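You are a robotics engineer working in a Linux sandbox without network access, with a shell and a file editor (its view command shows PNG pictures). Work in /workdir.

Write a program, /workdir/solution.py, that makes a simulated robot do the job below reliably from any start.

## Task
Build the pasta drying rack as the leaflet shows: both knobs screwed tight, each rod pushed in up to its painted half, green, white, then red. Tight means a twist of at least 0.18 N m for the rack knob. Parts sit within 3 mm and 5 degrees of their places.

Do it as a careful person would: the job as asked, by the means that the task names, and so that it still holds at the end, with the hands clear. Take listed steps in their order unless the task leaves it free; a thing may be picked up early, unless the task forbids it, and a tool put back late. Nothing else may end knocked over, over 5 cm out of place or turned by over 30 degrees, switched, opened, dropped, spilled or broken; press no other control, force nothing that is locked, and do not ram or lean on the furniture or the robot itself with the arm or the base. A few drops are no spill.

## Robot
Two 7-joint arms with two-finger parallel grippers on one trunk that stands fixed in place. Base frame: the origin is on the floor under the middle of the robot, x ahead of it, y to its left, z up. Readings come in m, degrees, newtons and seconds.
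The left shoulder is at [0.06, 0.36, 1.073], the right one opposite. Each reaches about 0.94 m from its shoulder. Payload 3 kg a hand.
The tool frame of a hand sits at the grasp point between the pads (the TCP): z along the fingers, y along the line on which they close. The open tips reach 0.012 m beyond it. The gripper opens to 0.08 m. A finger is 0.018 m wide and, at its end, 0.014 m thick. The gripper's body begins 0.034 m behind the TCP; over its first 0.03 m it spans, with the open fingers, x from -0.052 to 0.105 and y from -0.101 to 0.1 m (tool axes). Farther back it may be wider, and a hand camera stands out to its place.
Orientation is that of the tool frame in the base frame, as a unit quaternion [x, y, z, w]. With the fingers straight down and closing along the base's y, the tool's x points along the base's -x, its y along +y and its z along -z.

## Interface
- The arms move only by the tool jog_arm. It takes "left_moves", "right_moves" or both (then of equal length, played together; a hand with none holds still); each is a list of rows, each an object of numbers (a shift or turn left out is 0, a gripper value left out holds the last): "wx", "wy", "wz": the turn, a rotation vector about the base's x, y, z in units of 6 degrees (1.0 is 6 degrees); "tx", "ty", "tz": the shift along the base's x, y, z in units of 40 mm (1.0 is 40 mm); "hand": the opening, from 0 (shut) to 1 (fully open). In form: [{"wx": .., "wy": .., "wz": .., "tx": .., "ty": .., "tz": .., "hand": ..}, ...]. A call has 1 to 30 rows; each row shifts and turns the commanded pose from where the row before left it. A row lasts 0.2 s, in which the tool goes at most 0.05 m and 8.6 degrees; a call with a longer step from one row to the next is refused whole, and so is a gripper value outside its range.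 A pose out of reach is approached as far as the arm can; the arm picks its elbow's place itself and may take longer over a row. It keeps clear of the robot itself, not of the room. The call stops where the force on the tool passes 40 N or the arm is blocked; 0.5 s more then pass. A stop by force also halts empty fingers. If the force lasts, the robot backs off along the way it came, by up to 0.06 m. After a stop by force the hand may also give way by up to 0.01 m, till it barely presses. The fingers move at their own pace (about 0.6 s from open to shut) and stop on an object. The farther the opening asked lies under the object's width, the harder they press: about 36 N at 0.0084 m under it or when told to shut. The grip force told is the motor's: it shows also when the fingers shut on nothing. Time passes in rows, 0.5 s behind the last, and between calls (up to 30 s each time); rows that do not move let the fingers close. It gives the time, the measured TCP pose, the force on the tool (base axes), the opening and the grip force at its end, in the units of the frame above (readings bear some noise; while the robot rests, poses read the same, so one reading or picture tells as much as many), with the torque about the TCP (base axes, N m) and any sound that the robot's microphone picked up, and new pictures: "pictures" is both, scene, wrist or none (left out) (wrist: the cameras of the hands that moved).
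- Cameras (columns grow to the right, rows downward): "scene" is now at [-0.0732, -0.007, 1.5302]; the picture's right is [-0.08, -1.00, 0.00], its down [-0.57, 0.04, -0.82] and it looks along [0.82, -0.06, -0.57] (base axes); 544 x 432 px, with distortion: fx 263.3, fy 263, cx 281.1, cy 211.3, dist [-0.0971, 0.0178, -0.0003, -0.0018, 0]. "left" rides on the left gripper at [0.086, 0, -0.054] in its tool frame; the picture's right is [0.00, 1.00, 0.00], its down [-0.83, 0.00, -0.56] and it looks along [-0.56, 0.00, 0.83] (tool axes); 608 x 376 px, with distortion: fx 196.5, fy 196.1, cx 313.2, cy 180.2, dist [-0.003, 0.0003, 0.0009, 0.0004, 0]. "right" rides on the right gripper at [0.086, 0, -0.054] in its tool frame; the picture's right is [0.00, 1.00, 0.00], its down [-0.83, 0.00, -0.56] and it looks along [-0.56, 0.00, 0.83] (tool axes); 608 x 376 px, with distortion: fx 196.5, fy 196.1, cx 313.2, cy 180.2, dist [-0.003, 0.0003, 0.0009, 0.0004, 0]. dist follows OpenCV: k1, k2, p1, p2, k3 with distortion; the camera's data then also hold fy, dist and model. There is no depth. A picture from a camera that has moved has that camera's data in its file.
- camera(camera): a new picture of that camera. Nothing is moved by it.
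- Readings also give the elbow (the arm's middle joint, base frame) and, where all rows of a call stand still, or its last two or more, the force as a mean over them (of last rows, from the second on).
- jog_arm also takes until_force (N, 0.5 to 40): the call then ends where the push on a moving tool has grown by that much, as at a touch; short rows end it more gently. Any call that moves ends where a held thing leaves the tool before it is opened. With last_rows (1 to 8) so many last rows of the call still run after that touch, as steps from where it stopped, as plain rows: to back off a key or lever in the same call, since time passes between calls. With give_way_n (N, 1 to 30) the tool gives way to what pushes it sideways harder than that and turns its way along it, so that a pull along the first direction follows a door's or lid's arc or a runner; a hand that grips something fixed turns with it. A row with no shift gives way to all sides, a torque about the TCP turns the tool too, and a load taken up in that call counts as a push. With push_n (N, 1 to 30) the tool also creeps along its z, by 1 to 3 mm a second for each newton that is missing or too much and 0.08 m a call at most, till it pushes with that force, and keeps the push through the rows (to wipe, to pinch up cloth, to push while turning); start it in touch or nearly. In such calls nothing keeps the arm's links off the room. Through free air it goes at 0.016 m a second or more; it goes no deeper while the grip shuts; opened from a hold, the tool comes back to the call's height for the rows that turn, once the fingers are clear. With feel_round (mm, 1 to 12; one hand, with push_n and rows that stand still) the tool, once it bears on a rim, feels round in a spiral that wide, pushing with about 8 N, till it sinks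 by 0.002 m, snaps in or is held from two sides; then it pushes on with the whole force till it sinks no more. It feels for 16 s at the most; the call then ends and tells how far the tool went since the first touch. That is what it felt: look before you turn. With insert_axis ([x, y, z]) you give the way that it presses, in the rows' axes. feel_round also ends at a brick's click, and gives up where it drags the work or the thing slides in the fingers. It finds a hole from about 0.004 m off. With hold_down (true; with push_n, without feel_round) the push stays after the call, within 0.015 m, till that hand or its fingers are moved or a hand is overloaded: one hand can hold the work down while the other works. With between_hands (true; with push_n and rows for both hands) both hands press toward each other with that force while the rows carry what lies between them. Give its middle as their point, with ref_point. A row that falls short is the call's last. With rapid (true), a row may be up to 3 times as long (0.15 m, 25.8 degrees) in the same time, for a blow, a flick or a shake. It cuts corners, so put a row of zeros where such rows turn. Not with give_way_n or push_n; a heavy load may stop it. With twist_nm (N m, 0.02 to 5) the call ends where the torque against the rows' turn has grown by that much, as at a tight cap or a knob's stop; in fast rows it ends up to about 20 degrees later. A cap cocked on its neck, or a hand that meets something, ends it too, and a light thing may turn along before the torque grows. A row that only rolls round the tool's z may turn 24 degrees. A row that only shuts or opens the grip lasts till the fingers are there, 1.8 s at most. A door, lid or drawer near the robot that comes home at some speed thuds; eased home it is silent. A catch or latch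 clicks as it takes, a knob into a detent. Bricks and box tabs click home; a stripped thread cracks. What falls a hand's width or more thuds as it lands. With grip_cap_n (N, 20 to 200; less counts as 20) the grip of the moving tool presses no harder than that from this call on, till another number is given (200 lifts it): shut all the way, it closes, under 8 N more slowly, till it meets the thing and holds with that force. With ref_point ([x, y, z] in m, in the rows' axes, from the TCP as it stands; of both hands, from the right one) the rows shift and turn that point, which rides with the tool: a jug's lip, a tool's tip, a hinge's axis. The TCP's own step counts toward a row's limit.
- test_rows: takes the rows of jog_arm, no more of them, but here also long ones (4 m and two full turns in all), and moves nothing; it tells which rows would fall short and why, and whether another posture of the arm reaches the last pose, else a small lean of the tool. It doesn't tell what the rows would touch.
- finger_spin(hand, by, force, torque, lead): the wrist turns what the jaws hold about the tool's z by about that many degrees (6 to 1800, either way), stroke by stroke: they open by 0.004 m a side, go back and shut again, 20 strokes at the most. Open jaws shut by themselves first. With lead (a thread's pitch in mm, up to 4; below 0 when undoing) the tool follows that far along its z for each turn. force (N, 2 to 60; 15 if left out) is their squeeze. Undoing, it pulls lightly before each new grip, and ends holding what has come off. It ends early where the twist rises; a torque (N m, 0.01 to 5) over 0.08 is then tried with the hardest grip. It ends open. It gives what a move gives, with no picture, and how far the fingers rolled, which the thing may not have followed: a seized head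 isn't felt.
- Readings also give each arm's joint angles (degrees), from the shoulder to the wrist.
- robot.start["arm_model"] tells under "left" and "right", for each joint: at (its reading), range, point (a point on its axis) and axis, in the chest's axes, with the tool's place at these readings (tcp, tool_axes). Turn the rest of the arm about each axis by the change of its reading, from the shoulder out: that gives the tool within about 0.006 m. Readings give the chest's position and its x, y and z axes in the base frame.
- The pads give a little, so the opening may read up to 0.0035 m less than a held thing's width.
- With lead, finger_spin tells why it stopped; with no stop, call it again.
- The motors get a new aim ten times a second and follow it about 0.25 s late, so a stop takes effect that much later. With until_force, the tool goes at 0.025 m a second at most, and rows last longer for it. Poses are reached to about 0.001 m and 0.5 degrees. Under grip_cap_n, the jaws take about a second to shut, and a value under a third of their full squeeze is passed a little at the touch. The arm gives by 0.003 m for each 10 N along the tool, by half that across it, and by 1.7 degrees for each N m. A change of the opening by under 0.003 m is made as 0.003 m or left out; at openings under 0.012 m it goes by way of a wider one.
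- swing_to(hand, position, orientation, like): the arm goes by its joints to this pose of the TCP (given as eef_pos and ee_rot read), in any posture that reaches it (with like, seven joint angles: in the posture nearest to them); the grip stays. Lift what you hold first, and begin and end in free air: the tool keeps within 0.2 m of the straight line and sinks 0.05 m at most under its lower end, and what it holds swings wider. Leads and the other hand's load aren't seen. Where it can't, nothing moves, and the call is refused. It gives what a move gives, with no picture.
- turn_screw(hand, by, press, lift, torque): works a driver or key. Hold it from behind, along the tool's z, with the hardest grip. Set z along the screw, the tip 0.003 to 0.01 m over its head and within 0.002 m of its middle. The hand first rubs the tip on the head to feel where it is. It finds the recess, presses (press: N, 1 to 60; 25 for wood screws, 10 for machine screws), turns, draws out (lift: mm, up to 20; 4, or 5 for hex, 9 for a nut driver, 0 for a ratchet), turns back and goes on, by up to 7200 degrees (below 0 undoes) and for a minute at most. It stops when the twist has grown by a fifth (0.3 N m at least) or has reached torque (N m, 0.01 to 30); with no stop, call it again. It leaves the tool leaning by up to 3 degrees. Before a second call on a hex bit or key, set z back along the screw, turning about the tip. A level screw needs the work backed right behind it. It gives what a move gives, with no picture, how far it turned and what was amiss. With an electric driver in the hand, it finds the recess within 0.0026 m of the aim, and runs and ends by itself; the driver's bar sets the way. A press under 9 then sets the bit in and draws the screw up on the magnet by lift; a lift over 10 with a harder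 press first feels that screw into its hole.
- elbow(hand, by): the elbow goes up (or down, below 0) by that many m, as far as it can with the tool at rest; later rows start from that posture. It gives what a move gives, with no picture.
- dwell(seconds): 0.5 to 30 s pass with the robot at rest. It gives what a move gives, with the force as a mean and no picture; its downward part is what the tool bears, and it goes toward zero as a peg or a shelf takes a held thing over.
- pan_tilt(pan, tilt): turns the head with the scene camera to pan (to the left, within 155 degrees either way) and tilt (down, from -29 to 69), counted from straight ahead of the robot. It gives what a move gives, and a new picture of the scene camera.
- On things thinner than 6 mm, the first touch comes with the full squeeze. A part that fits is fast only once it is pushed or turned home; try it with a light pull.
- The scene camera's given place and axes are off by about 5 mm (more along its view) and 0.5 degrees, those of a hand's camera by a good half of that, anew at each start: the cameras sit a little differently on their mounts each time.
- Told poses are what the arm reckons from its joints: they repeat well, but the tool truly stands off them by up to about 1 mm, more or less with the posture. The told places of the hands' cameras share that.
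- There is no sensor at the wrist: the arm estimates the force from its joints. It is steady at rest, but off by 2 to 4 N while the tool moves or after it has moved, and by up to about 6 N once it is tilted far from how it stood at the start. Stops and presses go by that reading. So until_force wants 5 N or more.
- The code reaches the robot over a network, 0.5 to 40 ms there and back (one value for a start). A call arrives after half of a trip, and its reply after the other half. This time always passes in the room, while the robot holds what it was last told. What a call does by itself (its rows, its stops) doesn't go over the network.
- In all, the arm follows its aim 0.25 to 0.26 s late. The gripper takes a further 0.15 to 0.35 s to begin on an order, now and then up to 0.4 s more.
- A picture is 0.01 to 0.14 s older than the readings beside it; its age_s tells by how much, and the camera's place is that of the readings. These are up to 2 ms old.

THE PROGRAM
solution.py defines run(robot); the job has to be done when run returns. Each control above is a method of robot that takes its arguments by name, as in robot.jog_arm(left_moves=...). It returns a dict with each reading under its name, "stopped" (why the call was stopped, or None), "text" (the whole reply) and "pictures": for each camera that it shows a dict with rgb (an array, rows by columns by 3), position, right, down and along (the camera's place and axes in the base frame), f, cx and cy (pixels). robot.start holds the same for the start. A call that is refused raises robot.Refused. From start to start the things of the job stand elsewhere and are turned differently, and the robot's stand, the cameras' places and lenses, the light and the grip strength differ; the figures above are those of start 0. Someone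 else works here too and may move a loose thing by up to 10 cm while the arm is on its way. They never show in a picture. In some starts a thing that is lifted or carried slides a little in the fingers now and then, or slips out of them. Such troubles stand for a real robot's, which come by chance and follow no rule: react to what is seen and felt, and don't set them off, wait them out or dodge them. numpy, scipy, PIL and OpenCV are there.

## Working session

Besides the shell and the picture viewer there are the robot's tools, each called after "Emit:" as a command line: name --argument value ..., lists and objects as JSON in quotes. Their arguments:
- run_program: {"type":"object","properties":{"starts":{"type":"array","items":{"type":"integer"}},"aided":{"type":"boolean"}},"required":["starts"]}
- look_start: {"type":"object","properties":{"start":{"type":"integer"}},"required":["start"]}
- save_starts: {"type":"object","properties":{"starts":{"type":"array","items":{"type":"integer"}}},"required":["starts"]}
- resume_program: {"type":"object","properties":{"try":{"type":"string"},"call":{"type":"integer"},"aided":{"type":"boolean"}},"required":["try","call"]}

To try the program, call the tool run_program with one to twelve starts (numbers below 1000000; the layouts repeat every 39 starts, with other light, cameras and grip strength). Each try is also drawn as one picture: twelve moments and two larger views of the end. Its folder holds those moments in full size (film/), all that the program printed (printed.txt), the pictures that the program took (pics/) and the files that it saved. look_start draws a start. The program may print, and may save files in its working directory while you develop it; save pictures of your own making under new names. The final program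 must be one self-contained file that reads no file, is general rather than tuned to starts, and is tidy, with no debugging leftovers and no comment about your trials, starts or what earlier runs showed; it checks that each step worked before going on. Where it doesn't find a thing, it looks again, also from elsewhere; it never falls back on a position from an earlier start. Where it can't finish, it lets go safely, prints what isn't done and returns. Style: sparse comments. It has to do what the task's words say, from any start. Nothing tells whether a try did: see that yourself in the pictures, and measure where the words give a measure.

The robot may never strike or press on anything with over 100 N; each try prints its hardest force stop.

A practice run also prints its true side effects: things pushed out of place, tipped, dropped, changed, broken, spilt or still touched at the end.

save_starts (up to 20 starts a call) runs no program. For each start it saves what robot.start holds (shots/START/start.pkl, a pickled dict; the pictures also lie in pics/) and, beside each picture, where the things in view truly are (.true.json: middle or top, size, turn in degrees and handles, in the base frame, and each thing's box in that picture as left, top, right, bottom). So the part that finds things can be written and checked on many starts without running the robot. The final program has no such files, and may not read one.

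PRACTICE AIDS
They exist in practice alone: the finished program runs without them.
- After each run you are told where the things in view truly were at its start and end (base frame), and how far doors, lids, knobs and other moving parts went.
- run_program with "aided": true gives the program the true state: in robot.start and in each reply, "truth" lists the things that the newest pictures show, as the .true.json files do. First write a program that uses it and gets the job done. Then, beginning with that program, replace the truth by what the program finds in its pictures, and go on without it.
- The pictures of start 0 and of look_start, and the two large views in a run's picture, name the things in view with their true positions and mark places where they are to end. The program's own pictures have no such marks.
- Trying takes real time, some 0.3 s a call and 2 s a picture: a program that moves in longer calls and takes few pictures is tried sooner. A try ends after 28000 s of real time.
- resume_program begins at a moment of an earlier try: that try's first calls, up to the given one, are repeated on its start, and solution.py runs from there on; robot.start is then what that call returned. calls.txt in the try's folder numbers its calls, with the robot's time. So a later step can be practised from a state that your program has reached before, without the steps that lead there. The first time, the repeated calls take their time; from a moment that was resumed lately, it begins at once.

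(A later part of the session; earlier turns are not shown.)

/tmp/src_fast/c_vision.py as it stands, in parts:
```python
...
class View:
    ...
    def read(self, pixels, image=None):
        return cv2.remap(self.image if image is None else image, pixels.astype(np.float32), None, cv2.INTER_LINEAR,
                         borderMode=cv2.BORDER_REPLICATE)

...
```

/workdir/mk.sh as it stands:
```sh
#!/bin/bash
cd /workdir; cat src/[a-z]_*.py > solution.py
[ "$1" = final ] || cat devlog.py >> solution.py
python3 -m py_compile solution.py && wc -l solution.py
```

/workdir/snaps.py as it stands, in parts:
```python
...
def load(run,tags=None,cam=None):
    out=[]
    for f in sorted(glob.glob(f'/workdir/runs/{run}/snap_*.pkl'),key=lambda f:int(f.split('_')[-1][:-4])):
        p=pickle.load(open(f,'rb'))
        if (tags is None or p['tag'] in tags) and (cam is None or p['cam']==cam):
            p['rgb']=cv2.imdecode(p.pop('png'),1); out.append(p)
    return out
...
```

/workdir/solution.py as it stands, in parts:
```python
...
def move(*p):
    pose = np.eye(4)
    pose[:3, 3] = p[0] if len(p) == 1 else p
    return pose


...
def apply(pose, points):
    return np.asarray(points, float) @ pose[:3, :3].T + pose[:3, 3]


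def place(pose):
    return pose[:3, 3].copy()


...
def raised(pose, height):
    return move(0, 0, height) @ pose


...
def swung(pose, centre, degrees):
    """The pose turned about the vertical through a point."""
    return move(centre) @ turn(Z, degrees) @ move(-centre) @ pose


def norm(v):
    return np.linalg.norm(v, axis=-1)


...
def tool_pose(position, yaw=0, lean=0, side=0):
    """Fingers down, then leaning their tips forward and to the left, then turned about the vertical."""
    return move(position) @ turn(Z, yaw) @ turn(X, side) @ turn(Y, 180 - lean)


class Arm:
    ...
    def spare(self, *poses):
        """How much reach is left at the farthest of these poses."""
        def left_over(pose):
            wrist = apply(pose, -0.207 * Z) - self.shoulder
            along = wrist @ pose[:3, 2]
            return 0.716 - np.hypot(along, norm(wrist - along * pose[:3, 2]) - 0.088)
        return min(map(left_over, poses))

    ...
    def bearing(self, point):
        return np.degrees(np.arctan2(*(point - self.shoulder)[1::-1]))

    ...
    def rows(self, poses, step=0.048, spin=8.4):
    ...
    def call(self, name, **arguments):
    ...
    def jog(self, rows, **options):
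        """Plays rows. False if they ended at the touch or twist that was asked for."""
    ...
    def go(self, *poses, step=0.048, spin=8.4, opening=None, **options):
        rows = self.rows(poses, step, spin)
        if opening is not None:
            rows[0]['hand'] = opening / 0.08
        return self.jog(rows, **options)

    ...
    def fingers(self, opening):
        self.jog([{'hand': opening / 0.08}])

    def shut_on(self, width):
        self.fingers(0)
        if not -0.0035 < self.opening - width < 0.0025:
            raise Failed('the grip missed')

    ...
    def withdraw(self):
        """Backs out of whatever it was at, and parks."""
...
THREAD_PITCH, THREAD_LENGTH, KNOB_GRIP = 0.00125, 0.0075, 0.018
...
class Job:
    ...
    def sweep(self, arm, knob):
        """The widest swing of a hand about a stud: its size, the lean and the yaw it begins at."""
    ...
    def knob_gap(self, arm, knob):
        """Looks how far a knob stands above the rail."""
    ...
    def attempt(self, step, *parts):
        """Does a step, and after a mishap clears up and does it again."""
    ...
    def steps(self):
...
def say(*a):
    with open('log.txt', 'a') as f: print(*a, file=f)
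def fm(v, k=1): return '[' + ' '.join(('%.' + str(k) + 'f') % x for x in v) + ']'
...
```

```bash
cd /workdir && cat > q4.py <<'E'
# overshoot from the angle before engagement, against grip force
import sys,glob,re,pickle,numpy as np
R=[]
for d in sorted(sum((glob.glob(f'runs/{r}_start*') for r in sys.argv[1:]),[])):
    eng=None; n=0
    for l in open(d+'/log.txt'):
        m=re.match(r'\d+ t\d+ ([lr]) \S*stroke .*q \[(.*)\]',l)
        if m: n+=1; h=m.group(1)
        m=re.match(r'(\d+) look (\w+) (set_knob/knob_gap|line_up/gauge)',l)
        if not m: continue
        p=pickle.load(open(f'{d}/snap_{int(m.group(1)):03d}.pkl','rb')); T=p['truth'] or []
        rail=[t['yaw'] for t in T if t['name']=='rack rail']; K=[t for t in T if t['name']=='rack knob']
        if 'gauge' in m.group(3):
            k=[t for t in K if t['centre'][2]>1.015]
            if k and rail: eng=(k[0]['yaw']-rail[0],k[0]['centre'][1],p['state']['left_finger_force']); n=0; mid=None
        elif eng and rail:
            k=min(K,key=lambda t:abs(t['centre'][1]-eng[1])+abs(t['centre'][2]-1)); a=k['yaw']-rail[0]
            if n==0: mid=(eng[0]-a)%360
            else: R.append((eng[2],(eng[0]-a+180)%360-180,mid,h,n//3,d[5:8]+d[-3:])); eng=None
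for r in sorted(R): print('F%.0f over %.0f first %s %s%d %s'%r,end=' | ')
E
python3 q4.py 031 027
```

```text
F20 over 6 first 38.0 l17 027169 | F20 over 9 first 41.0 l25 027169 | F21 over 7 first 39.0 r23 031308 | F21 over 7 first 40.0 l21 031308 | F24 over 11 first 41.0 r21 031281 | F24 over 5 first 41.0 l21 027179 | F24 over 6 first 40.0 l22 031281 | F24 over 6 first 40.0 l39 027179 | F25 over 3 first 40.0 l21 031282 | F25 over 6 first 40.0 r23 031282 | F25 over 3 first 40.0 l20 027156 | F25 over 8 first 39.0 r22 027156 | F27 over 5 first 40.0 l21 027t44 | F27 over 11 first 40.0 r20 027t44 | F29 over 10 first 40.0 l16 031286 | F29 over 14 first 41.0 l25 031286 | F29 over 6 first 41.0 l20 027184 | F29 over 9 first 39.0 l33 027184 | F30 over 5 first 39.0 l21 031284 | F30 over 7 first 41.0 l21 027116 | F30 over 13 first 39.0 r21 031284 | F30 over 13 first 39.0 l38 027116 | F30 over 7 first 43.0 r27 031298 | F31 over 7 first 42.0 l21 031298 | F34 over 4 first 40.0 l21 027163 | F35 over 8 first 40.0 r22 027163 | F36 over 12 first 40.0 l38 031300 | F36 over 20 first 39.0 l22 031300 | F38 over 12 first 41.0 l33 027104 | F38 over 2 first 39.0 l21 027104 | F38 over 10 first 40.0 r25 027165 | F39 over 12 first 38.0 l21 031296 | F39 over 11 first 40.0 l19 027165 | F39 over 9 first 39.0 l21 031289 | F39 over 12 first 40.0 r22 031296 | F39 over 13 first 39.0 l33 031289 | F40 over 14 first 39.0 r19 031285 | F40 over 10 first 41.0 l30 027187 | F40 over 15 first 42.0 l16 031285 | F41 over 10 first 39.0 l14 027176 | F41 over 13 first 41.0 l15 027187 | F41 over 11 first 39.0 l32 027172 | F41 over 13 first 40.0 r22 027176 | F41 over 13 first 40.0 l21 027172 | F42 over 12 first 40.0 l33 031301 | F42 over 10 first 40.0 l23 031301 | F43 over 11 first 39.0 l16 031283 | F43 over 9 first 40.0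 l30 031283 | 
```

```bash
cd /workdir && cat hook2.py | head -30; for s in 104 156 163; do echo $s; grep "^KNOB" runs/027_start$s/log.txt | tr '\n' ';' | cut -c1-900; echo; done
```

```text
# ---- practice hook: true knob angle after each late stroke; stop after the knobs
_jog = Arm.jog
def _jog2(self, rows, **o):
    r = _jog(self, rows, **o)
    if 'twist_nm' in o: self.last_twist = (o['twist_nm'], r, self.job.state[self.name + '_wrist_torque'][2])
    if o.get('rapid') and self.job.to_turn < 16:
        T = SPY.r.camera(camera=self.name)['truth']
        K = [t for t in T if t['name'] == 'rack knob']; R = [t for t in T if t['name'] == 'rack rail']
        k = min(K, key=lambda t: norm(np.array(t['centre']) - place(self.pose)))
        say('KNOB', self.name, '%.0f' % self.job.to_turn, *self.last_twist, k['yaw'], R[0]['yaw'] if R else None, k['centre'], k['tilt'])
    return r
Arm.jog = _jog2
_steps = Job.steps
Job.steps = lambda self: itertools.islice(_steps(self), 7)
104
KNOB left 6 0.35 True 0.04 -31.0 -89.0 [0.851, 0.042, 1.002] 0;KNOB left -10 0.3 True 0.08 -47.0 -89.0 [0.851, 0.042, 1.001] 0;KNOB left -20 0.3 False -0.02 -55.0 -90.0 [0.851, 0.042, 1.001] 0;KNOB left -24 0.3 False -0.12 -55.0 -89.0 [0.851, 0.042, 1.001] 0;KNOB left -30 0.3 False -0.07 -56.0 -90.0 [0.851, 0.042, 1.001] 0;KNOB left -46 0.65 True 0.27 -56.0 -89.0 [0.851, 0.042, 1.001] 0;KNOB left -62 0.65 True 0.18 -58.0 -89.0 [0.851, 0.042, 1.001] 0;KNOB left -78 0.65 True 0.19 -58.0 -89.0 [0.851, 0.042, 1.001] 0;KNOB left 6 0.35 True 0.04 -46.0 -89.0 [0.848, 0.323, 1.003] 0;KNOB left 4 0.3 False -0.07 -47.0 -89.0 [0.848, 0.323, 1.002] 0;KNOB left -3 0.3 False -0.03 -50.0 -89.0 [0.849, 0.324, 1.002] 0;KNOB left -13 0.3 False -0.13 -53.0 -90.0 [0.85, 0.324, 1.002] 0;KNOB left -23 0.3 False -0.15 -53.0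 -90.0 [0.849, 0.325, 1.002] 0;KNOB left -39 0.65 True 0.4 -57.0 -90.0 [0.85, 0.325, 1.0

156
KNOB right 6 0.35 False 0.08 -34.0 -90.0 [0.82, -0.107, 1.001] 0;KNOB right -0 0.3 False 0.14 -40.0 -90.0 [0.82, -0.107, 1.001] 0;KNOB right -5 0.3 False 0.04 -45.0 -90.0 [0.82, -0.107, 1.001] 0;KNOB right -6 0.3 False -0.23 -46.0 -90.0 [0.82, -0.107, 1.001] 0;KNOB right -13 0.3 False 0.0 -48.0 -90.0 [0.82, -0.107, 1.001] 0;KNOB right -29 0.65 True 0.09 -50.0 -90.0 [0.82, -0.107, 1.001] 0;KNOB right -34 0.65 False 0.21 -51.0 -90.0 [0.82, -0.107, 1.001] 0;KNOB left 6 0.35 True 0.02 -61.0 -90.0 [0.82, 0.173, 1.001] 0;KNOB left -6 0.3 False -0.07 -69.0 -90.0 [0.82, 0.173, 1.001] 0;KNOB left -20 0.3 False -0.15 -71.0 -90.0 [0.82, 0.173, 1.001] 0;KNOB left -36 0.3 True 0.21 -71.0 -90.0 [0.82, 0.173, 1.001] 0;KNOB left -52 0.65 True 0.17 -71.0 -90.0 [0.82, 0.173, 1.001] 0;KNOB left -68 0.65 True 0.13 -71.0 -90.0 [0.82, 0.173, 1.001] 0;KNOB left -84 0.65 True 0.2 -71.0 -90.0 [0.82, 0.173, 1.001

163
KNOB right 6 0.35 True -0.06 -28.0 -89.0 [0.832, -0.106, 1.001] 0;KNOB right -10 0.3 True 0.15 -43.0 -89.0 [0.832, -0.106, 1.001] 0;KNOB right -16 0.3 False 0.07 -44.0 -89.0 [0.832, -0.106, 1.001] 0;KNOB right -29 0.3 False 0.04 -48.0 -89.0 [0.832, -0.106, 1.001] 0;KNOB right -45 0.65 True 0.3 -49.0 -89.0 [0.832, -0.106, 1.001] 0;KNOB right -61 0.65 True 0.32 -49.0 -89.0 [0.832, -0.106, 1.001] 0;KNOB right -77 0.65 True 0.38 -49.0 -89.0 [0.832, -0.106, 1.001] 0;KNOB left 6 0.35 True -0.05 -54.0 -89.0 [0.828, 0.174, 1.002] 0;KNOB left -3 0.3 False -0.02 -62.0 -89.0 [0.828, 0.174, 1.001] 0;KNOB left -10 0.3 False -0.02 -65.0 -89.0 [0.828, 0.174, 1.001] 0;KNOB left -22 0.3 False -0.13 -68.0 -89.0 [0.828, 0.174, 1.002] 0;KNOB left -34 0.3 False -0.01 -68.0 -89.0 [0.828, 0.174, 1.001] 0;KNOB left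 -50 0.65 True 0.33 -70.0 -89.0 [0.828, 0.174, 1.001] 0;KNOB left -66 0.65 True 0.11 -70.0 -89.0 [
```

```bash
cd /workdir && cat > hook3.py <<'E'

# ---- practice hook: compare the leaning strokes' end with what finger_spin reaches at given torques
def _sweep(self, arm, knob):
    centre = apply(knob.goal, (KNOB_GRIP + THREAD_LENGTH) * Z)
    if arm is self.right: return (0, 0, 0)
    yaws = [y for y in arm.bearing(centre) + np.arange(-60, 55, 2) if arm.spare(tool_pose(centre, y, 35)) > 0.007]
    return (np.ptp(yaws), 35, max(yaws))
Job.sweep = _sweep
def _build(self):
    S = list(self.steps())
    for name, *step in S[:5] + [S[6]]:
        assert self.attempt(*step)
    arm, knob = self.left, self.knobs[1]
    def angle(tag):
        T = SPY.r.camera(camera='left')['truth']
        k = max((t for t in T if t['name'] == 'rack knob'), key=lambda t: t['centre'][2]); R = [t['yaw'] for t in T if t['name'] == 'rack rail']
        say('ANGLE', tag, k['yaw'], R, k['centre'][2]); print(tag, k['yaw'] - (R[0] + 90 if R else 0), end='; ')
    angle('mine')
    tool = tool_pose(apply(knob.goal, KNOB_GRIP * Z), 0)
    arm.go(raised(tool, 0.05), opening=0.048); arm.go(tool, step=0.01)
    def spin(by, torque, force=15):
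        r = arm.call('finger_spin', hand='left', by=by, force=force, torque=torque, lead=1.25 * np.sign(by)); arm.aim = arm.pose
        arm.go(tool, opening=0.048)
    for tq in (0.18, 0.3, 0.6):
        spin(30, tq); angle('then %.2f' % tq)
    arm.shut_on(0.032); print('F', self.state['left_finger_force'], end='; '); arm.go(swung(arm.aim, place(arm.aim), 50), spin=3); arm.fingers(0.048); arm.go(tool); angle('undone')
    for tq in (0.05, 0.1, 0.18, 0.25, 0.35, 0.6):
        spin(90, tq); angle('%.2f' % tq)
    arm.withdraw()
Job.build = _build
E
./mk.sh && cat hook3.py >> solution.py
```

```text
1630 solution.py
```

Emit:
run_program --starts '[169,286,285,314]' --aided true

```text
start 169: the program ran to its end; ended at 496 s after 241 calls; force stops 0; side effects: none; picture: runs/032_start169/film.png
truly, at the start (base frame, m): rack post middle [0.724, 0.445, 0.89], turned -88.0 degrees; rack post middle [0.796, 0.447, 0.89], turned -88.0 degrees; rack rail middle [0.682, 0.183, 0.797], turned -90.0 degrees; green drying rod middle [0.735, -0.066, 0.79], turned -90.0 degrees; green drying rod middle [0.735, -0.208, 0.79], turned -90.0 degrees; white drying rod middle [0.735, -0.03, 0.79], turned -90.0 degrees; white drying rod middle [0.735, -0.138, 0.79], turned -90.0 degrees; white drying rod middle [0.735, -0.246, 0.79], turned -90.0 degrees; red drying rod middle [0.735, -0.102, 0.79], turned -90.0 degrees; red drying rod middle [0.735, -0.174, 0.79], turned -90.0 degrees; rack knob middle [0.642, 0.523, 0.807], turned -88.0 degrees; rack knob middle [0.645, 0.443, 0.807], turned -88.0 degrees; rod board middle [0.735, -0.137, 0.774], turned -90.0 degrees; rail board middle [0.682, 0.183, 0.771], turned -90.0 degrees; post board middle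 [0.718, 0.5, 0.783], turned -88.0 degrees; pasta rack base middle [0.82, 0.183, 0.779], turned -90.0 degrees
truly, at the end (base frame, m): rack post middle [0.82, 0.042, 0.881], turned -89.0 degrees; rack post middle [0.818, 0.322, 0.881], turned -91.0 degrees; rack rail middle [0.819, 0.182, 0.973], turned -90.0 degrees; green drying rod middle [0.735, -0.066, 0.79], turned -90.0 degrees; green drying rod middle [0.735, -0.208, 0.79], turned -90.0 degrees; white drying rod middle [0.735, -0.03, 0.79], turned -90.0 degrees; white drying rod middle [0.735, -0.138, 0.79], turned -90.0 degrees; white drying rod middle [0.735, -0.246, 0.79], turned -90.0 degrees; red drying rod middle [0.735, -0.102, 0.79], turned -90.0 degrees; red drying rod middle [0.735, -0.174, 0.79], turned -90.0 degrees; rack knob middle [0.642, 0.523, 0.807], turned -88.0 degrees; rack knob middle [0.818, 0.322, 1.001], turned -82.0 degrees; post board middle [0.718, 0.5, 0.783], turned -88.0 degrees
mine -79.0; then 0.18 -79.0; then 0.30 -81.0; then 0.60 -81.0; F 20.1; undone -81.0; 0.05 -81.0; 0.10 -81.0; 0.18 -81.0; 0.25 -81.0; 0.35 -81.0; 0.60 -82.0;

start 286: the program ran to its end; ended at 512 s after 241 calls; force stops 0; side effects: none; picture: runs/032_start286/film.png
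truly, at the start (base frame, m): rack post middle [0.724, 0.445, 0.89], turned -88.0 degrees; rack post middle [0.796, 0.446, 0.89], turned -88.0 degrees; rack rail middle [0.682, 0.183, 0.797], turned -90.0 degrees; green drying rod middle [0.735, -0.066, 0.79], turned -90.0 degrees; green drying rod middle [0.735, -0.208, 0.79], turned -90.0 degrees; white drying rod middle [0.735, -0.03, 0.79], turned -90.0 degrees; white drying rod middle [0.735, -0.138, 0.79], turned -90.0 degrees; white drying rod middle [0.735, -0.246, 0.79], turned -90.0 degrees; red drying rod middle [0.735, -0.102, 0.79], turned -90.0 degrees; red drying rod middle [0.735, -0.174, 0.79], turned -90.0 degrees; rack knob middle [0.643, 0.522, 0.807], turned -88.0 degrees; rack knob middle [0.645, 0.442, 0.807], turned -88.0 degrees; rod board middle [0.735, -0.137, 0.774], turned -90.0 degrees; rail board middle [0.682, 0.183, 0.771], turned -90.0 degrees
truly, at the end (base frame, m): rack post middle [0.819, 0.042, 0.881], turned -90.0 degrees; rack post middle [0.822, 0.322, 0.881], turned -91.0 degrees; rack rail middle [0.82, 0.183, 0.973], turned -91.0 degrees; green drying rod middle [0.735, -0.066, 0.79], turned -90.0 degrees; green drying rod middle [0.735, -0.208, 0.79], turned -90.0 degrees; white drying rod middle [0.735, -0.03, 0.79], turned -90.0 degrees; white drying rod middle [0.735, -0.138, 0.79], turned -90.0 degrees; white drying rod middle [0.735, -0.246, 0.79], turned -90.0 degrees; red drying rod middle [0.735, -0.102, 0.79], turned -90.0 degrees; red drying rod middle [0.735, -0.174, 0.79], turned -90.0 degrees; rack knob middle [0.643, 0.522, 0.807], turned -88.0 degrees; rack knob middle [0.822, 0.322, 1.001], turned -79.0 degrees; post board middle [0.718, 0.499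, 0.783], turned -88.0 degrees
mine -82.0; then 0.18 -82.0; then 0.30 -82.0; then 0.60 -82.0; F 28.7; undone -55.0; 0.05 -64.0; 0.10 -70.0; 0.18 -76.0; 0.25 -78.0; 0.35 -77.0; 0.60 -78.0;

start 285: the program ran to its end; ended at 514 s after 241 calls; force stops 0; side effects: none; picture: runs/032_start285/film.png
truly, at the start (base frame, m): rack post middle [0.739, 0.348, 0.89], turned -90.0 degrees; rack post middle [0.811, 0.348, 0.89], turned -90.0 degrees; rack rail middle [0.682, 0.083, 0.797], turned -90.0 degrees; green drying rod middle [0.72, -0.162, 0.79], turned -91.0 degrees; green drying rod middle [0.717, -0.303, 0.79], turned -91.0 degrees; white drying rod middle [0.72, -0.126, 0.79], turned -91.0 degrees; white drying rod middle [0.718, -0.234, 0.79], turned -91.0 degrees; white drying rod middle [0.716, -0.342, 0.79], turned -91.0 degrees; red drying rod middle [0.719, -0.198, 0.79], turned -91.0 degrees; red drying rod middle [0.717, -0.27, 0.79], turned -91.0 degrees; rack knob middle [0.66, 0.428, 0.807], turned -90.0 degrees; rack knob middle [0.66, 0.348, 0.807], turned -90.0 degrees; rod board middle [0.718, -0.233, 0.774], turned -91.0 degrees; post board middle [0.735, 0.403, 0.783], turned -90.0 degrees; rail board middle [0.682, 0.083, 0.771], turned -90.0 degrees; pasta rack base middle [0.82, 0.083, 0.779], turned -90.0 degrees
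truly, at the end (base frame, m): rack post middle [0.816, -0.054, 0.881], turned -92.0 degrees; rack post middle [0.827, 0.226, 0.881], turned -94.0 degrees; rack rail middle [0.821, 0.087, 0.973], turned -92.0 degrees; green drying rod middle [0.72, -0.162, 0.79], turned -91.0 degrees; green drying rod middle [0.717, -0.303, 0.79], turned -91.0 degrees; white drying rod middle [0.72, -0.126, 0.79], turned -91.0 degrees; white drying rod middle [0.718, -0.234, 0.79], turned -91.0 degrees; white drying rod middle [0.716, -0.342, 0.79], turned -91.0 degrees; red drying rod middle [0.719, -0.198, 0.79], turned -91.0 degrees; red drying rod middle [0.717, -0.27, 0.79], turned -91.0 degrees; rack knob middle [0.66, 0.428, 0.807], turned -90.0 degrees; rack knob middle [0.827, 0.226, 1.001], turned -88.0 degrees; post board middle [0.735, 0.403, 0.783], turned -90.0 degrees
mine -89.0; then 0.18 -90.0; then 0.30 -90.0; then 0.60 -89.0; F 40.0; undone -54.0; 0.05 -73.0; 0.10 -80.0; 0.18 -84.0; 0.25 -85.0; 0.35 -85.0; 0.60 -86.0;

start 314: the program ran to its end; ended at 505 s after 241 calls; force stops 0; side effects: none; picture: runs/032_start314/film.png
truly, at the start (base frame, m): rack post middle [0.739, 0.498, 0.89], turned -90.0 degrees; rack post middle [0.811, 0.498, 0.89], turned -90.0 degrees; rack rail middle [0.682, 0.233, 0.797], turned -90.0 degrees; green drying rod middle [0.735, -0.016, 0.79], turned -90.0 degrees; green drying rod middle [0.735, -0.158, 0.79], turned -90.0 degrees; white drying rod middle [0.735, 0.02, 0.79], turned -90.0 degrees; white drying rod middle [0.735, -0.088, 0.79], turned -90.0 degrees; white drying rod middle [0.735, -0.196, 0.79], turned -90.0 degrees; red drying rod middle [0.735, -0.052, 0.79], turned -90.0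 degrees; red drying rod middle [0.735, -0.124, 0.79], turned -90.0 degrees; rack knob middle [0.66, 0.578, 0.807], turned -90.0 degrees; rack knob middle [0.66, 0.498, 0.807], turned -90.0 degrees; rail board middle [0.682, 0.233, 0.771], turned -90.0 degrees; rod board middle [0.735, -0.087, 0.774], turned -90.0 degrees
truly, at the end (base frame, m): rack post middle [0.82, 0.092, 0.881], turned -90.0 degrees; rack post middle [0.82, 0.372, 0.881], turned -91.0 degrees; rack rail middle [0.82, 0.233, 0.973], turned -90.0 degrees; green drying rod middle [0.735, -0.016, 0.79], turned -90.0 degrees; green drying rod middle [0.735, -0.158, 0.79], turned -90.0 degrees; white drying rod middle [0.735, 0.02, 0.79], turned -90.0 degrees; white drying rod middle [0.735, -0.088, 0.79], turned -90.0 degrees; white drying rod middle [0.735, -0.196, 0.79], turned -90.0 degrees; red drying rod middle [0.735, -0.052, 0.79], turned -90.0 degrees; red drying rod middle [0.735, -0.124, 0.79], turned -90.0 degrees; rack knob middle [0.66, 0.578, 0.807], turned -90.0 degrees; rack knob middle [0.82, 0.372, 1.001], turned -78.0 degrees; post board middle [0.735, 0.553, 0.783], turned -90.0 degrees
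mine -79.0; then 0.18 -79.0; then 0.30 -79.0; then 0.60 -79.0; F 25.3; undone -30.0; 0.05 -63.0; 0.10 -71.0; 0.18 -75.0; 0.25 -77.0; 0.35 -78.0; 0.60 -78.0;
```

```bash
cd /workdir && python3 q4.py 032; echo; grep ANGLE runs/032_start169/log.txt | head -4; for s in 169 314; do grep "stroke" runs/032_start$s/log.txt | tail -24 | awk 'NR%3!=0' | sed -E 's/.*(F \[[^]]*\]) Tz ([^ ]+) o([^ ]+).*/\2/' | tr '\n' ' '; echo; done; grep -A1 "ANGLE" runs/032_start314/log.txt | grep -v "^--" | cut -c1-40 | head -3; grep -E "roll|twist" runs/032_start314/log.txt | tail -9 | sed -E 's/.*(Tz [^ ]+) o[^ ]+ q \[[^]]*\]/\1/' | cut -c1-260
```

```text
F20 over 7 first 39.0 l26 032169 | F25 over 10 first 41.0 l26 032314 | F29 over 11 first 40.0 l26 032286 | F40 over 9 first 38.0 l26 032285 | 
ANGLE mine -79.0 [-90.0] 1.001
ANGLE then 0.18 -79.0 [-90.0] 1.001
ANGLE then 0.30 -81.0 [-90.0] 1.001
ANGLE then 0.60 -81.0 [-90.0] 1.001
-0.05 0.21 -0.06 0.2 0.02 0.33 -0.02 0.25 0.03 0.31 0.08 -0.04 -0.09 -0.04 -0.07 -0.08 
-0.25 0.18 -0.2 0.17 -0.2 0.1 -0.22 0.23 -0.16 0.12 -0.13 -0.1 -0.17 0.01 0.0 -0.14 
ANGLE mine -79.0 [-90.0] 1.001
204 t374 l _build [818.9 372.9 1056.7] e
ANGLE then 0.18 -79.0 [-90.0] 1.001
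Tz -0.13 fingers rolled: 2.0 | strokes: 2 | stopped: the twist at the wrist rose to the torque asked for
Tz -0.1 fingers rolled: 2.0 | strokes: 2 | stopped: the twist at the wrist rose to the torque asked for
Tz -0.1 fingers rolled: 30.0 | strokes: 1
Tz -0.17 fingers rolled: 28.0 | strokes: 2 | stopped: the twist at the wrist rose to the torque asked for
Tz 0.01 fingers rolled: 2.0 | strokes: 2 | stopped: the twist at the wrist rose to the torque asked for
Tz 0.01 fingers rolled: 2.0 | strokes: 2 | stopped: the twist at the wrist rose to the torque asked for
Tz 0.0 fingers rolled: 2.0 | strokes: 2 | stopped: the twist at the wrist rose to the torque asked for
Tz -0.14 fingers rolled: 19.0 | strokes: 2 | stopped: the twist at the wrist rose to the torque asked for
Tz -0.1 fingers rolled: 90.0 | strokes: 2
```

```bash
cd /workdir && for s in 031_start282 031_start284 031_start296; do echo $s; grep "stroke" runs/$s/log.txt | tail -27 | sed -n '1,3p;13,15p;22,24p' | sed -E 's/^[0-9]+ t//; s/set_knob.stroke //' | cut -c1-140; done
```

```text
031_start282
559 l [837.5 223.1 1006.7] e [-0.6 -0.4 -0.5] [0.0 -0.0 -0.0] F [1 1 0] Tz -0.11 o30.7 q [31 58 -38 48 17 78 76] 
565 l [838.0 222.9 1007.6] e [-0.1 -0.6 0.4] [0.2 0.0 0.0] F [-1 3 -1] Tz 0.1 o30.7 q [8 53 -2 48 17 78 -87] 
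568 l [838.0 223.4 1006.6] e [-0.1 -0.1 0.6] [-0.1 -0.1 0.1] F [0 1 0] Tz -0.08 o47.8 q [31 58 -39 48 18 78 76] 
587 l [837.9 223.7 1006.2] e [-0.2 0.2 0.2] [-0.0 -0.2 0.4] F [2 1 0] Tz -0.01 o31.3 q [31 58 -39 48 18 78 76] 
590 l [837.4 223.5 1006.2] e [-0.7 0.0 0.2] [-0.1 -0.1 0.8] F [1 -0 1] Tz 0.19 o30.7 q [33 53 -37 58 16 69 60] 
591 l [837.7 223.2 1006.3] e [-0.4 -0.3 0.3] [-0.0 -0.2 0.1] F [2 1 -0] Tz 0.02 o47.8 q [31 58 -38 48 18 78 76] 
604 l [837.2 223.6 1006.3] e [-0.9 0.1 0.3] [0.0 0.1 0.4] F [1 1 2] Tz -0.08 o31.3 q [32 58 -40 48 19 78 76] 
606 l [837.6 224.1 1006.4] e [-0.5 0.6 0.4] [0.0 -0.1 0.8] F [2 2 1] Tz 0.21 o30.7 q [34 53 -38 58 17 69 60] 
609 l [837.5 223.6 1006.5] e [-0.6 0.1 0.5] [0.2 0.1 0.2] F [2 1 -1] Tz -0.07 o47.8 q [31 58 -39 48 18 78 76] 
031_start284
539 l [820.9 172.9 1007.4] e [-0.3 0.1 0.2] [0.1 -0.2 -0.0] F [-3 -0 3] Tz 0.01 o30.7 q [24 50 -12 53 -6 75 84] 
543 l [821.3 173.6 1007.4] e [0.1 0.8 0.2] [-0.0 0.2 -0.2] F [0 2 2] Tz 0.14 o30.7 q [-3 53 26 52 -6 76 -80] 
546 l [820.9 172.6 1005.8] e [-0.3 -0.2 -0.2] [0.1 -0.3 0.1] F [-1 0 2] Tz 0.02 o47.7 q [24 50 -13 54 -5 74 84] 
565 l [820.9 172.6 1005.9] e [-0.3 -0.2 -0.1] [0.0 0.1 0.1] F [-2 0 0] Tz 0.2 o31.2 q [24 51 -13 53 -5 75 83] 
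567 l [821.1 172.6 1005.9] e [-0.1 -0.2 -0.1] [0.1 0.2 0.5] F [-2 -1 1] Tz 0.34 o30.7 q [23 46 -11 61 -6 67 69] 
568 l [820.9 172.8 1006.2] e [-0.3 -0.0 0.2] [-0.1 0.1 0.2] F [-1 -0 -1] Tz 0.07 o47.9 q [24 51 -14 53 -4 75 83] 
582 l [820.9 172.7 1006.4] e [-0.3 -0.1 0.4] [-0.2 -0.1 0.2] F [-1 -1 0] Tz 0.1 o31.2 q [24 51 -14 53 -4 75 83] 
585 l [820.7 172.4 1006.2] e [-0.5 -0.4 0.2] [-0.1 0.2 0.6] F [-0 -1 -1] Tz 0.43 o30.7 q [24 46 -11 61 -6 67 69] 
586 l [820.9 173.3 1005.9] e [-0.3 0.5 -0.1] [-0.1 -0.2 0.2] F [0 1 -0] Tz 0.11 o47.9 q [24 51 -14 54 -4 74 83] 
031_start296
538 l [844.3 271.7 1007.1] e [-0.2 -0.1 -0.1] [0.2 0.1 0.2] F [2 1 1] Tz -0.17 o30.5 q [25 56 -31 48 11 78 78] 
545 l [844.6 271.7 1006.8] e [0.1 -0.1 -0.4] [0.2 -0.0 21.1] F [2 2 -2] Tz -0.04 o30.5 q [2 46 2 61 12 66 -66] stopped in row 18 (left hand)
548 l [843.7 271.4 1005.8] e [-0.8 -0.4 -0.2] [-0.2 -0.1 0.3] F [1 1 0] Tz -0.16 o47.5 q [24 55 -30 50 10 77 78] 
571 l [844.9 272.5 1005.5] e [0.4 0.7 -0.5] [0.0 0.1 0.0] F [0 2 2] Tz -0.03 o31.1 q [24 56 -30 48 10 77 78] 
574 l [844.4 271.6 1005.4] e [-0.1 -0.2 -0.6] [-0.0 -0.0 0.5] F [0 1 0] Tz 0.16 o31.0 q [26 50 -28 59 9 68 63] 
576 l [843.8 272.3 1006.5] e [-0.7 0.5 0.5] [-0.1 0.0 0.2] F [2 0 0] Tz -0.12 o47.9 q [24 56 -30 49 10 77 78] 
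590 l [844.0 271.9 1005.7] e [-0.5 0.1 -0.3] [-0.0 0.1 0.4] F [2 1 1] Tz -0.05 o31.0 q [25 56 -32 48 12 78 78] 
593 l [844.0 271.8 1005.7] e [-0.5 -0.0 -0.3] [-0.1 -0.0 0.2] F [2 0 0] Tz 0.23 o31.0 q [26 50 -30 59 10 68 62] 
594 l [844.4 272.3 1005.4] e [-0.1 0.5 -0.6] [-0.2 -0.2 0.1] F [2 1 1] Tz 0.16 o48.0 q [25 56 -31 49 11 77 78] 
```

```bash
cd /workdir && cat > hook4.py <<'E'

# ---- practice hook: longer last strokes, with and without a grip cap; the knob's width against the hand's yaw
def _build(self):
    S = list(self.steps())
    for name, *step in S[:5]:
        assert self.attempt(*step)
    for knob in self.knobs:
        assert self.attempt(self.set_knob, knob)
        arm = max(self.arms, key=lambda arm: self.sweep(arm, knob)[0] + 20 * arm.side)
        widest, lean, first = self.sweep(arm, knob)
        def at(yaw): return tool_pose(apply(knob.goal, KNOB_GRIP * Z), first - yaw, lean)
        def angle(tag):
            T = SPY.r.camera(camera=arm.name)['truth']
            k = min((t for t in T if t['name'] == 'rack knob'), key=lambda t: norm(np.array(t['centre']) - place(knob.goal))); R = [t['yaw'] for t in T if t['name'] == 'rack rail']
            say('ANGLE', tag, k['yaw'], R); print(tag, '%.0f/%.0f' % (k['yaw'] - (R[0] + 90 if R else 0), R[0] + 90 if R else 99), end=' ')
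        print('lean', lean, 'w%.0f' % widest, end=' '); angle('old')
        y0 = max(widest / 2 - 22, 0)
        arm.go(at(widest / 2) @ move(-0.04 * Z), at(widest / 2), at(y0), step=0.02)
        def long(cap):
            arm.jog([{'hand': 0}], grip_cap_n=cap)
            free = arm.jog(arm.rows([swung(arm.aim, place(arm.aim), -44)], spin=2), twist_nm=0.65)
            F = self.state[arm.name + '_finger_force']
            arm.jog([{'hand': 0.6}] + arm.rows([at(y0)], spin=20), rapid=True); angle('F%.0f' % F + '*' * (not free))
        long(28); long(28)
        if knob is self.knobs[1]:
            O = []
            for yaw in range(0, 48, 4):
                arm.go(at(y0 + yaw), opening=0.04); arm.fingers(0); O.append(arm.opening * 1000); arm.fingers(0.04)
            say('WIDTHS', fm(O)); arm.go(at(y0), opening=0.048); angle('probed')
        long(200)
        arm.go(at(widest / 2), at(widest / 2) @ move(-0.04 * Z)); self.knob_gap(arm, knob); print()
    arm.withdraw()
Job.build = _build
E
./mk.sh && cat hook4.py >> solution.py
```

```text
1630 solution.py
```

Emit:
run_program --starts '[282,308,104,283,169,289]' --aided true

```text
start 282: the program ran to its end; ended at 728 s after 378 calls; force stops 0; side effects: none; picture: runs/033_start282/film.png
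truly, at the start (base frame, m): rack post middle [0.78, 0.344, 0.89], turned -89.0 degrees; rack post middle [0.852, 0.346, 0.89], turned -89.0 degrees; rack rail middle [0.732, 0.083, 0.797], turned -90.0 degrees; green drying rod middle [0.769, -0.158, 0.79], turned -88.0 degrees; green drying rod middle [0.773, -0.3, 0.79], turned -88.0 degrees; white drying rod middle [0.768, -0.122, 0.79], turned -88.0 degrees; white drying rod middle [0.771, -0.23, 0.79], turned -88.0 degrees; white drying rod middle [0.774, -0.338, 0.79], turned -88.0 degrees; red drying rod middle [0.77, -0.194, 0.79], turned -88.0 degrees; red drying rod middle [0.772, -0.266, 0.79], turned -88.0 degrees; rack knob middle [0.699, 0.422, 0.807], turned -89.0 degrees; rack knob middle [0.701, 0.342, 0.807], turned -89.0 degrees; rod board middle [0.771, -0.229, 0.774], turned -88.0 degrees
truly, at the end (base frame, m): rack post middle [0.841, -0.056, 0.882], turned -90.0 degrees; rack post middle [0.839, 0.224, 0.882], turned -91.0 degrees; rack rail middle [0.84, 0.084, 0.973], turned -89.0 degrees; green drying rod middle [0.769, -0.158, 0.79], turned -88.0 degrees; green drying rod middle [0.773, -0.3, 0.79], turned -88.0 degrees; white drying rod middle [0.768, -0.122, 0.79], turned -88.0 degrees; white drying rod middle [0.771, -0.23, 0.79], turned -88.0 degrees; white drying rod middle [0.774, -0.338, 0.79], turned -88.0 degrees; red drying rod middle [0.77, -0.194, 0.79], turned -88.0 degrees; red drying rod middle [0.772, -0.266, 0.79], turned -88.0 degrees; rack knob middle [0.841, -0.056, 1.001], turned -49.0 degrees; rack knob middle [0.839, 0.224, 1.001], turned -66.0 degrees
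lean 45 w132 old -48/0 F25 -49/1 F25 -50/1 F26 -50/1 
lean 15 w156 old -66/1 F26 -67/1 F25 -67/1 probed -67/1 F25 -67/1

start 308: the program ran to its end; ended at 740 s after 379 calls; force stops 0; side effects: none; picture: runs/033_start308/film.png
truly, at the start (base frame, m): rack post middle [0.798, 0.295, 0.89], turned -90.0 degrees; rack post middle [0.87, 0.294, 0.89], turned -90.0 degrees; rack rail middle [0.732, 0.033, 0.797], turned -90.0 degrees; green drying rod middle [0.785, -0.216, 0.79], turned -90.0 degrees; green drying rod middle [0.785, -0.358, 0.79], turned -90.0 degrees; white drying rod middle [0.785, -0.18, 0.79], turned -90.0 degrees; white drying rod middle [0.785, -0.288, 0.79], turned -90.0 degrees; white drying rod middle [0.785, -0.396, 0.79], turned -90.0 degrees; red drying rod middle [0.785, -0.252, 0.79], turned -90.0 degrees; red drying rod middle [0.785, -0.324, 0.79], turned -90.0 degrees; rack knob middle [0.72, 0.375, 0.807], turned -90.0 degrees; rack knob middle [0.719, 0.295, 0.807], turned -90.0 degrees; rail board middle [0.732, 0.033, 0.771], turned -90.0 degrees; rod board middle [0.785, -0.287, 0.774], turned -90.0 degrees; pasta rack base middle [0.87, 0.033, 0.779], turned -90.0 degrees; post board middle [0.794, 0.35, 0.783], turned -90.0 degrees
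truly, at the end (base frame, m): rack post middle [0.825, -0.104, 0.881], turned -92.0 degrees; rack post middle [0.828, 0.176, 0.881], turned -92.0 degrees; rack rail middle [0.826, 0.037, 0.973], turned -91.0 degrees; green drying rod middle [0.785, -0.216, 0.79], turned -90.0 degrees; green drying rod middle [0.785, -0.358, 0.79], turned -90.0 degrees; white drying rod middle [0.785, -0.18, 0.79], turned -90.0 degrees; white drying rod middle [0.785, -0.288, 0.79], turned -90.0 degrees; white drying rod middle [0.785, -0.396, 0.79], turned -90.0 degrees; red drying rod middle [0.785, -0.252, 0.79], turned -90.0 degrees; red drying rod middle [0.785, -0.324, 0.79], turned -90.0 degrees; rack knob middle [0.825, -0.104, 1.001], turned -51.0 degrees; rack knob middle [0.828, 0.176, 1.001], turned -76.0 degrees
lean 25 w140 old -49/0 F22 -50/-1 F21 -50/-1 F21* -51/-1 
lean 15 w156 old -72/-1 F21 -74/-1 F21 -74/-1 probed -74/-1 F21 -75/-1

start 104: the program ran to its end; ended at 839 s after 446 calls; force stops 0; side effects: none; picture: runs/033_start104/film.png
truly, at the start (base frame, m): rack post middle [0.789, 0.448, 0.89], turned -90.0 degrees; rack post middle [0.861, 0.448, 0.89], turned -90.0 degrees; rack rail middle [0.732, 0.183, 0.797], turned -90.0 degrees; green drying rod middle [0.78, -0.062, 0.79], turned -91.0 degrees; green drying rod middle [0.776, -0.204, 0.79], turned -91.0 degrees; white drying rod middle [0.781, -0.026, 0.79], turned -91.0 degrees; white drying rod middle [0.778, -0.134, 0.79], turned -91.0 degrees; white drying rod middle [0.775, -0.242, 0.79], turned -91.0 degrees; red drying rod middle [0.779, -0.098, 0.79], turned -91.0 degrees; red drying rod middle [0.777, -0.17, 0.79], turned -91.0 degrees; rack knob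 middle [0.71, 0.528, 0.807], turned -90.0 degrees; rack knob middle [0.71, 0.448, 0.807], turned -90.0 degrees; rod board middle [0.778, -0.133, 0.774], turned -91.0 degrees; rail board middle [0.732, 0.183, 0.771], turned -90.0 degrees
truly, at the end (base frame, m): rack post middle [0.845, 0.045, 0.881], turned -108.0 degrees; rack post middle [0.925, 0.313, 0.881], turned -108.0 degrees; rack rail middle [0.885, 0.18, 0.973], turned -106.0 degrees; green drying rod middle [0.78, -0.062, 0.79], turned -91.0 degrees; green drying rod middle [0.776, -0.204, 0.79], turned -91.0 degrees; white drying rod middle [0.781, -0.026, 0.79], turned -91.0 degrees; white drying rod middle [0.778, -0.134, 0.79], turned -91.0 degrees; white drying rod middle [0.775, -0.242, 0.79], turned -91.0 degrees; red drying rod middle [0.779, -0.098, 0.79], turned -91.0 degrees; red drying rod middle [0.777, -0.17, 0.79], turned -91.0 degrees; rack knob middle [0.845, 0.045, 1.001], turned -92.0 degrees; rack knob middle [0.925, 0.313, 1.001], turned -50.0 degrees; post board middle [0.785, 0.503, 0.783], turned -90.0 degrees
lean 35 w84 old -73/0 F23 -73/-1 F22 -73/-1 F38* -76/-16 
lean 35 w84 old -33/-16 F23 -33/-16 F23 -34/-16 probed -34/-16 F38* -34/-16

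start 283: the program ran to its end; ended at 740 s after 376 calls; force stops 0; side effects: none; picture: runs/033_start283/film.png
truly, at the start (base frame, m): rack post middle [0.739, 0.398, 0.89], turned -90.0 degrees; rack post middle [0.811, 0.398, 0.89], turned -90.0 degrees; rack rail middle [0.682, 0.133, 0.797], turned -90.0 degrees; green drying rod middle [0.735, -0.116, 0.79], turned -90.0 degrees; green drying rod middle [0.735, -0.258, 0.79], turned -90.0 degrees; white drying rod middle [0.735, -0.08, 0.79], turned -90.0 degrees; white drying rod middle [0.735, -0.188, 0.79], turned -90.0 degrees; white drying rod middle [0.735, -0.296, 0.79], turned -90.0 degrees; red drying rod middle [0.735, -0.152, 0.79], turned -90.0 degrees; red drying rod middle [0.735, -0.224, 0.79], turned -90.0 degrees; rack knob middle [0.66, 0.478, 0.807], turned -90.0 degrees; rack knob middle [0.66, 0.398, 0.807], turned -90.0 degrees; rod board middle [0.735, -0.187, 0.774], turned -90.0 degrees; rail board middle [0.682, 0.133, 0.771], turned -90.0 degrees; pasta rack base middle [0.82, 0.133, 0.779], turned -90.0 degrees
truly, at the end (base frame, m): rack post middle [0.811, -0.004, 0.882], turned -93.0 degrees; rack post middle [0.822, 0.276, 0.882], turned -93.0 degrees; rack rail middle [0.816, 0.135, 0.973], turned -92.0 degrees; green drying rod middle [0.735, -0.116, 0.79], turned -90.0 degrees; green drying rod middle [0.735, -0.258, 0.79], turned -90.0 degrees; white drying rod middle [0.735, -0.08, 0.79], turned -90.0 degrees; white drying rod middle [0.735, -0.188, 0.79], turned -90.0 degrees; white drying rod middle [0.735, -0.296, 0.79], turned -90.0 degrees; red drying rod middle [0.735, -0.152, 0.79], turned -90.0 degrees; red drying rod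 middle [0.735, -0.224, 0.79], turned -90.0 degrees; rack knob middle [0.811, -0.004, 1.001], turned -76.0 degrees; rack knob middle [0.821, 0.276, 1.001], turned -90.0 degrees; post board middle [0.735, 0.453, 0.783], turned -90.0 degrees
lean 25 w96 old -70/-1 F25 -71/-1 F25 -72/-1 F43 -75/-2 
lean 0 w250 old -86/-2 F24 -86/-2 F25 -87/-2 probed -87/-2 F43 -88/-2

start 169: the program ran to its end; ended at 686 s after 356 calls; force stops 0; side effects: none; picture: runs/033_start169/film.png
truly, at the start (base frame, m): rack post middle [0.724, 0.445, 0.89], turned -88.0 degrees; rack post middle [0.796, 0.447, 0.89], turned -88.0 degrees; rack rail middle [0.682, 0.183, 0.797], turned -90.0 degrees; green drying rod middle [0.735, -0.066, 0.79], turned -90.0 degrees; green drying rod middle [0.735, -0.208, 0.79], turned -90.0 degrees; white drying rod middle [0.735, -0.03, 0.79], turned -90.0 degrees; white drying rod middle [0.735, -0.138, 0.79], turned -90.0 degrees; white drying rod middle [0.735, -0.246, 0.79], turned -90.0 degrees; red drying rod middle [0.735, -0.102, 0.79], turned -90.0 degrees; red drying rod middle [0.735, -0.174, 0.79], turned -90.0 degrees; rack knob middle [0.642, 0.523, 0.807], turned -88.0 degrees; rack knob middle [0.645, 0.443, 0.807], turned -88.0 degrees; rod board middle [0.735, -0.137, 0.774], turned -90.0 degrees; rail board middle [0.682, 0.183, 0.771], turned -90.0 degrees; post board middle [0.718, 0.5, 0.783], turned -88.0 degrees; pasta rack base middle [0.82, 0.183, 0.779], turned -90.0 degrees
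truly, at the end (base frame, m): rack post middle [0.813, 0.047, 0.881], turned -92.0 degrees; rack post middle [0.822, 0.327, 0.881], turned -93.0 degrees; rack rail middle [0.817, 0.187, 0.973], turned -92.0 degrees; green drying rod middle [0.735, -0.066, 0.79], turned -90.0 degrees; green drying rod middle [0.735, -0.208, 0.79], turned -90.0 degrees; white drying rod middle [0.735, -0.03, 0.79], turned -90.0 degrees; white drying rod middle [0.735, -0.138, 0.79], turned -90.0 degrees; white drying rod middle [0.735, -0.246, 0.79], turned -90.0 degrees; red drying rod middle [0.735, -0.102, 0.79], turned -90.0 degrees; red drying rod middle [0.735, -0.174, 0.79], turned -90.0 degrees; rack knob middle [0.813, 0.047, 1.001], turned -68.0 degrees; rack knob middle [0.822, 0.327, 1.001], turned -78.0 degrees; post board middle [0.718, 0.5, 0.783], turned -88.0 degrees
lean 25 w124 old -66/0 F20 -65/-2 F19 -66/-2 F20 -66/-2 
lean 0 w250 old -76/-1 F20 -76/-1 F20 -75/-2 probed -75/-2 F20 -76/-2

start 289: the program ran to its end; ended at 777 s after 413 calls; force stops 0; side effects: none; picture: runs/033_start289/film.png
truly, at the start (base frame, m): rack post middle [0.789, 0.448, 0.89], turned -90.0 degrees; rack post middle [0.861, 0.448, 0.89], turned -90.0 degrees; rack rail middle [0.732, 0.183, 0.797], turned -90.0 degrees; green drying rod middle [0.767, -0.061, 0.79], turned -92.0 degrees; green drying rod middle [0.762, -0.202, 0.79], turned -92.0 degrees; white drying rod middle [0.768, -0.025, 0.79], turned -92.0 degrees; white drying rod middle [0.764, -0.133, 0.79], turned -92.0 degrees; white drying rod middle [0.761, -0.241, 0.79], turned -92.0 degrees; red drying rod middle [0.765, -0.097, 0.79], turned -92.0 degrees; red drying rod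 middle [0.763, -0.169, 0.79], turned -92.0 degrees; rack knob middle [0.71, 0.528, 0.807], turned -90.0 degrees; rack knob middle [0.71, 0.448, 0.807], turned -90.0 degrees; rail board middle [0.732, 0.183, 0.771], turned -90.0 degrees; rod board middle [0.764, -0.131, 0.774], turned -92.0 degrees
truly, at the end (base frame, m): rack post middle [0.832, 0.052, 0.881], turned -101.0 degrees; rack post middle [0.881, 0.328, 0.881], turned -102.0 degrees; rack rail middle [0.857, 0.19, 0.973], turned -100.0 degrees; green drying rod middle [0.767, -0.061, 0.79], turned -92.0 degrees; green drying rod middle [0.762, -0.202, 0.79], turned -92.0 degrees; white drying rod middle [0.768, -0.025, 0.79], turned -92.0 degrees; white drying rod middle [0.764, -0.133, 0.79], turned -92.0 degrees; white drying rod middle [0.761, -0.241, 0.79], turned -92.0 degrees; red drying rod middle [0.765, -0.097, 0.79], turned -92.0 degrees; red drying rod middle [0.763, -0.169, 0.79], turned -92.0 degrees; rack knob middle [0.832, 0.052, 1.001], turned -72.0 degrees; rack knob middle [0.881, 0.328, 1.001], turned -74.0 degrees; post board middle [0.785, 0.503, 0.783], turned -90.0 degrees
lean 35 w84 old -59/1 F22 -59/0 F24 -60/-1 F39* -62/-6 
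lean 25 w132 old -63/-8 F23 -63/-8 F23 -63/-8 probed -63/-8 F39 -64/-10
```

```bash
cd /workdir && python3 - <<'E'
import re,glob,pickle
for d in sorted(glob.glob('runs/033_start*')):
    L=open(d+'/log.txt').read().split('\n'); out=d[-3:]; eng=None
    for l in L:
        m=re.match(r'(\d+) look (\w+) line_up/gauge',l)
        if m:
            T=pickle.load(open(f'{d}/snap_{int(m.group(1)):03d}.pkl','rb'))['truth']; k=[t for t in T if t['name']=='rack knob' and t['centre'][2]>1.015]; r=[t['yaw'] for t in T if t['name']=='rack rail']
            if k and r: eng=k[0]['yaw']-r[0]
        m=re.match(r'ANGLE (\S+) (\S+) \[(\S+)\]',l)
        if m: out+=(' |' if m.group(1)=='old' else '')+' %s:%.0f'%(m.group(1),(eng-float(m.group(2))+float(m.group(3))+180)%360-180)
        if l.startswith('WIDTHS'): W=l
    print(out,W)
E
```

```text
104 | old:19 F23:19 F22:19 F38*:22 | old:15 F23:15 F23:16 probed:16 F38*:16 WIDTHS [31.0 31.0 31.4 31.4 31.4 31.4 31.4 31.4 31.4 31.0 30.7 30.7]
169 | old:8 F20:7 F19:8 F20:8 | old:7 F20:7 F20:6 probed:6 F20:7 WIDTHS [31.3 31.6 31.6 31.3 31.0 31.0 30.7 31.0 31.0 30.7 31.0 31.3]
282 | old:4 F25:5 F25:6 F26:6 | old:4 F26:5 F25:5 probed:5 F25:5 WIDTHS [31.0 30.7 30.7 30.7 30.7 30.7 31.0 31.3 31.3 31.3 31.3 31.0]
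283 | old:8 F25:9 F25:10 F43:13 | old:12 F24:12 F25:13 probed:13 F43:14 WIDTHS [30.8 30.8 31.2 31.2 31.2 31.2 30.8 30.8 30.8 30.8 30.8 30.8]
289 | old:11 F22:11 F24:12 F39*:14 | old:13 F23:13 F23:13 probed:13 F39:14 WIDTHS [31.4 31.4 31.2 30.8 30.8 30.8 30.8 30.8 30.8 31.0 31.2 31.4]
308 | old:6 F22:7 F21:7 F21*:8 | old:7 F21:9 F21:9 probed:9 F21:10 WIDTHS [31.3 31.1 30.8 30.8 30.8 30.8 30.8 31.1 31.3 31.3 31.6 31.3]
```

```bash
cd /workdir && for s in 169 286 285; do grep -E "roll" runs/032_start$s/log.txt | sed -E 's/.*fingers rolled: //; s/ \| strokes: /\//; s/ \| stopped: the twist at the wrist rose to the torque asked for/ STOP/' | tr '\n' ';'; echo; done; for s in 169 308 282; do grep "_build.*o3[01]" runs/033_start$s/log.txt | head -6 | sed -E 's/.*Tz ([^ ]+) o([^ ]+).*/\1(\2)/' | tr '\n' ' '; echo; done
```

```text
0.0/2 STOP;1.0/2 STOP;30.0/1;0.0/2 STOP;1.0/2 STOP;2.0/2 STOP;2.0/2 STOP;90.0/3;90.0/2;
2.0/2 STOP;1.0/2 STOP;30.0/1;2.0/2 STOP;2.0/2 STOP;2.0/2 STOP;2.0/2 STOP;90.0/3;90.0/2;
11.0/2 STOP;17.0/2 STOP;30.0/1;12.0/2 STOP;2.0/2 STOP;2.0/2 STOP;2.0/2 STOP;90.0/2;90.0/2;
0.15(31.0) 0.22(31.0) 0.06(31.3) 0.38(31.0) 0.21(31.3) 0.35(31.0) 
-0.02(31.6) 0.1(31.6) -0.19(31.6) 0.04(31.6) -0.28(31.6) 0.13(31.6) 
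0.16(31.3) 0.41(31.3) 0.09(31.3) 0.44(31.3) 0.21(31.3) 0.34(31.3) 
```

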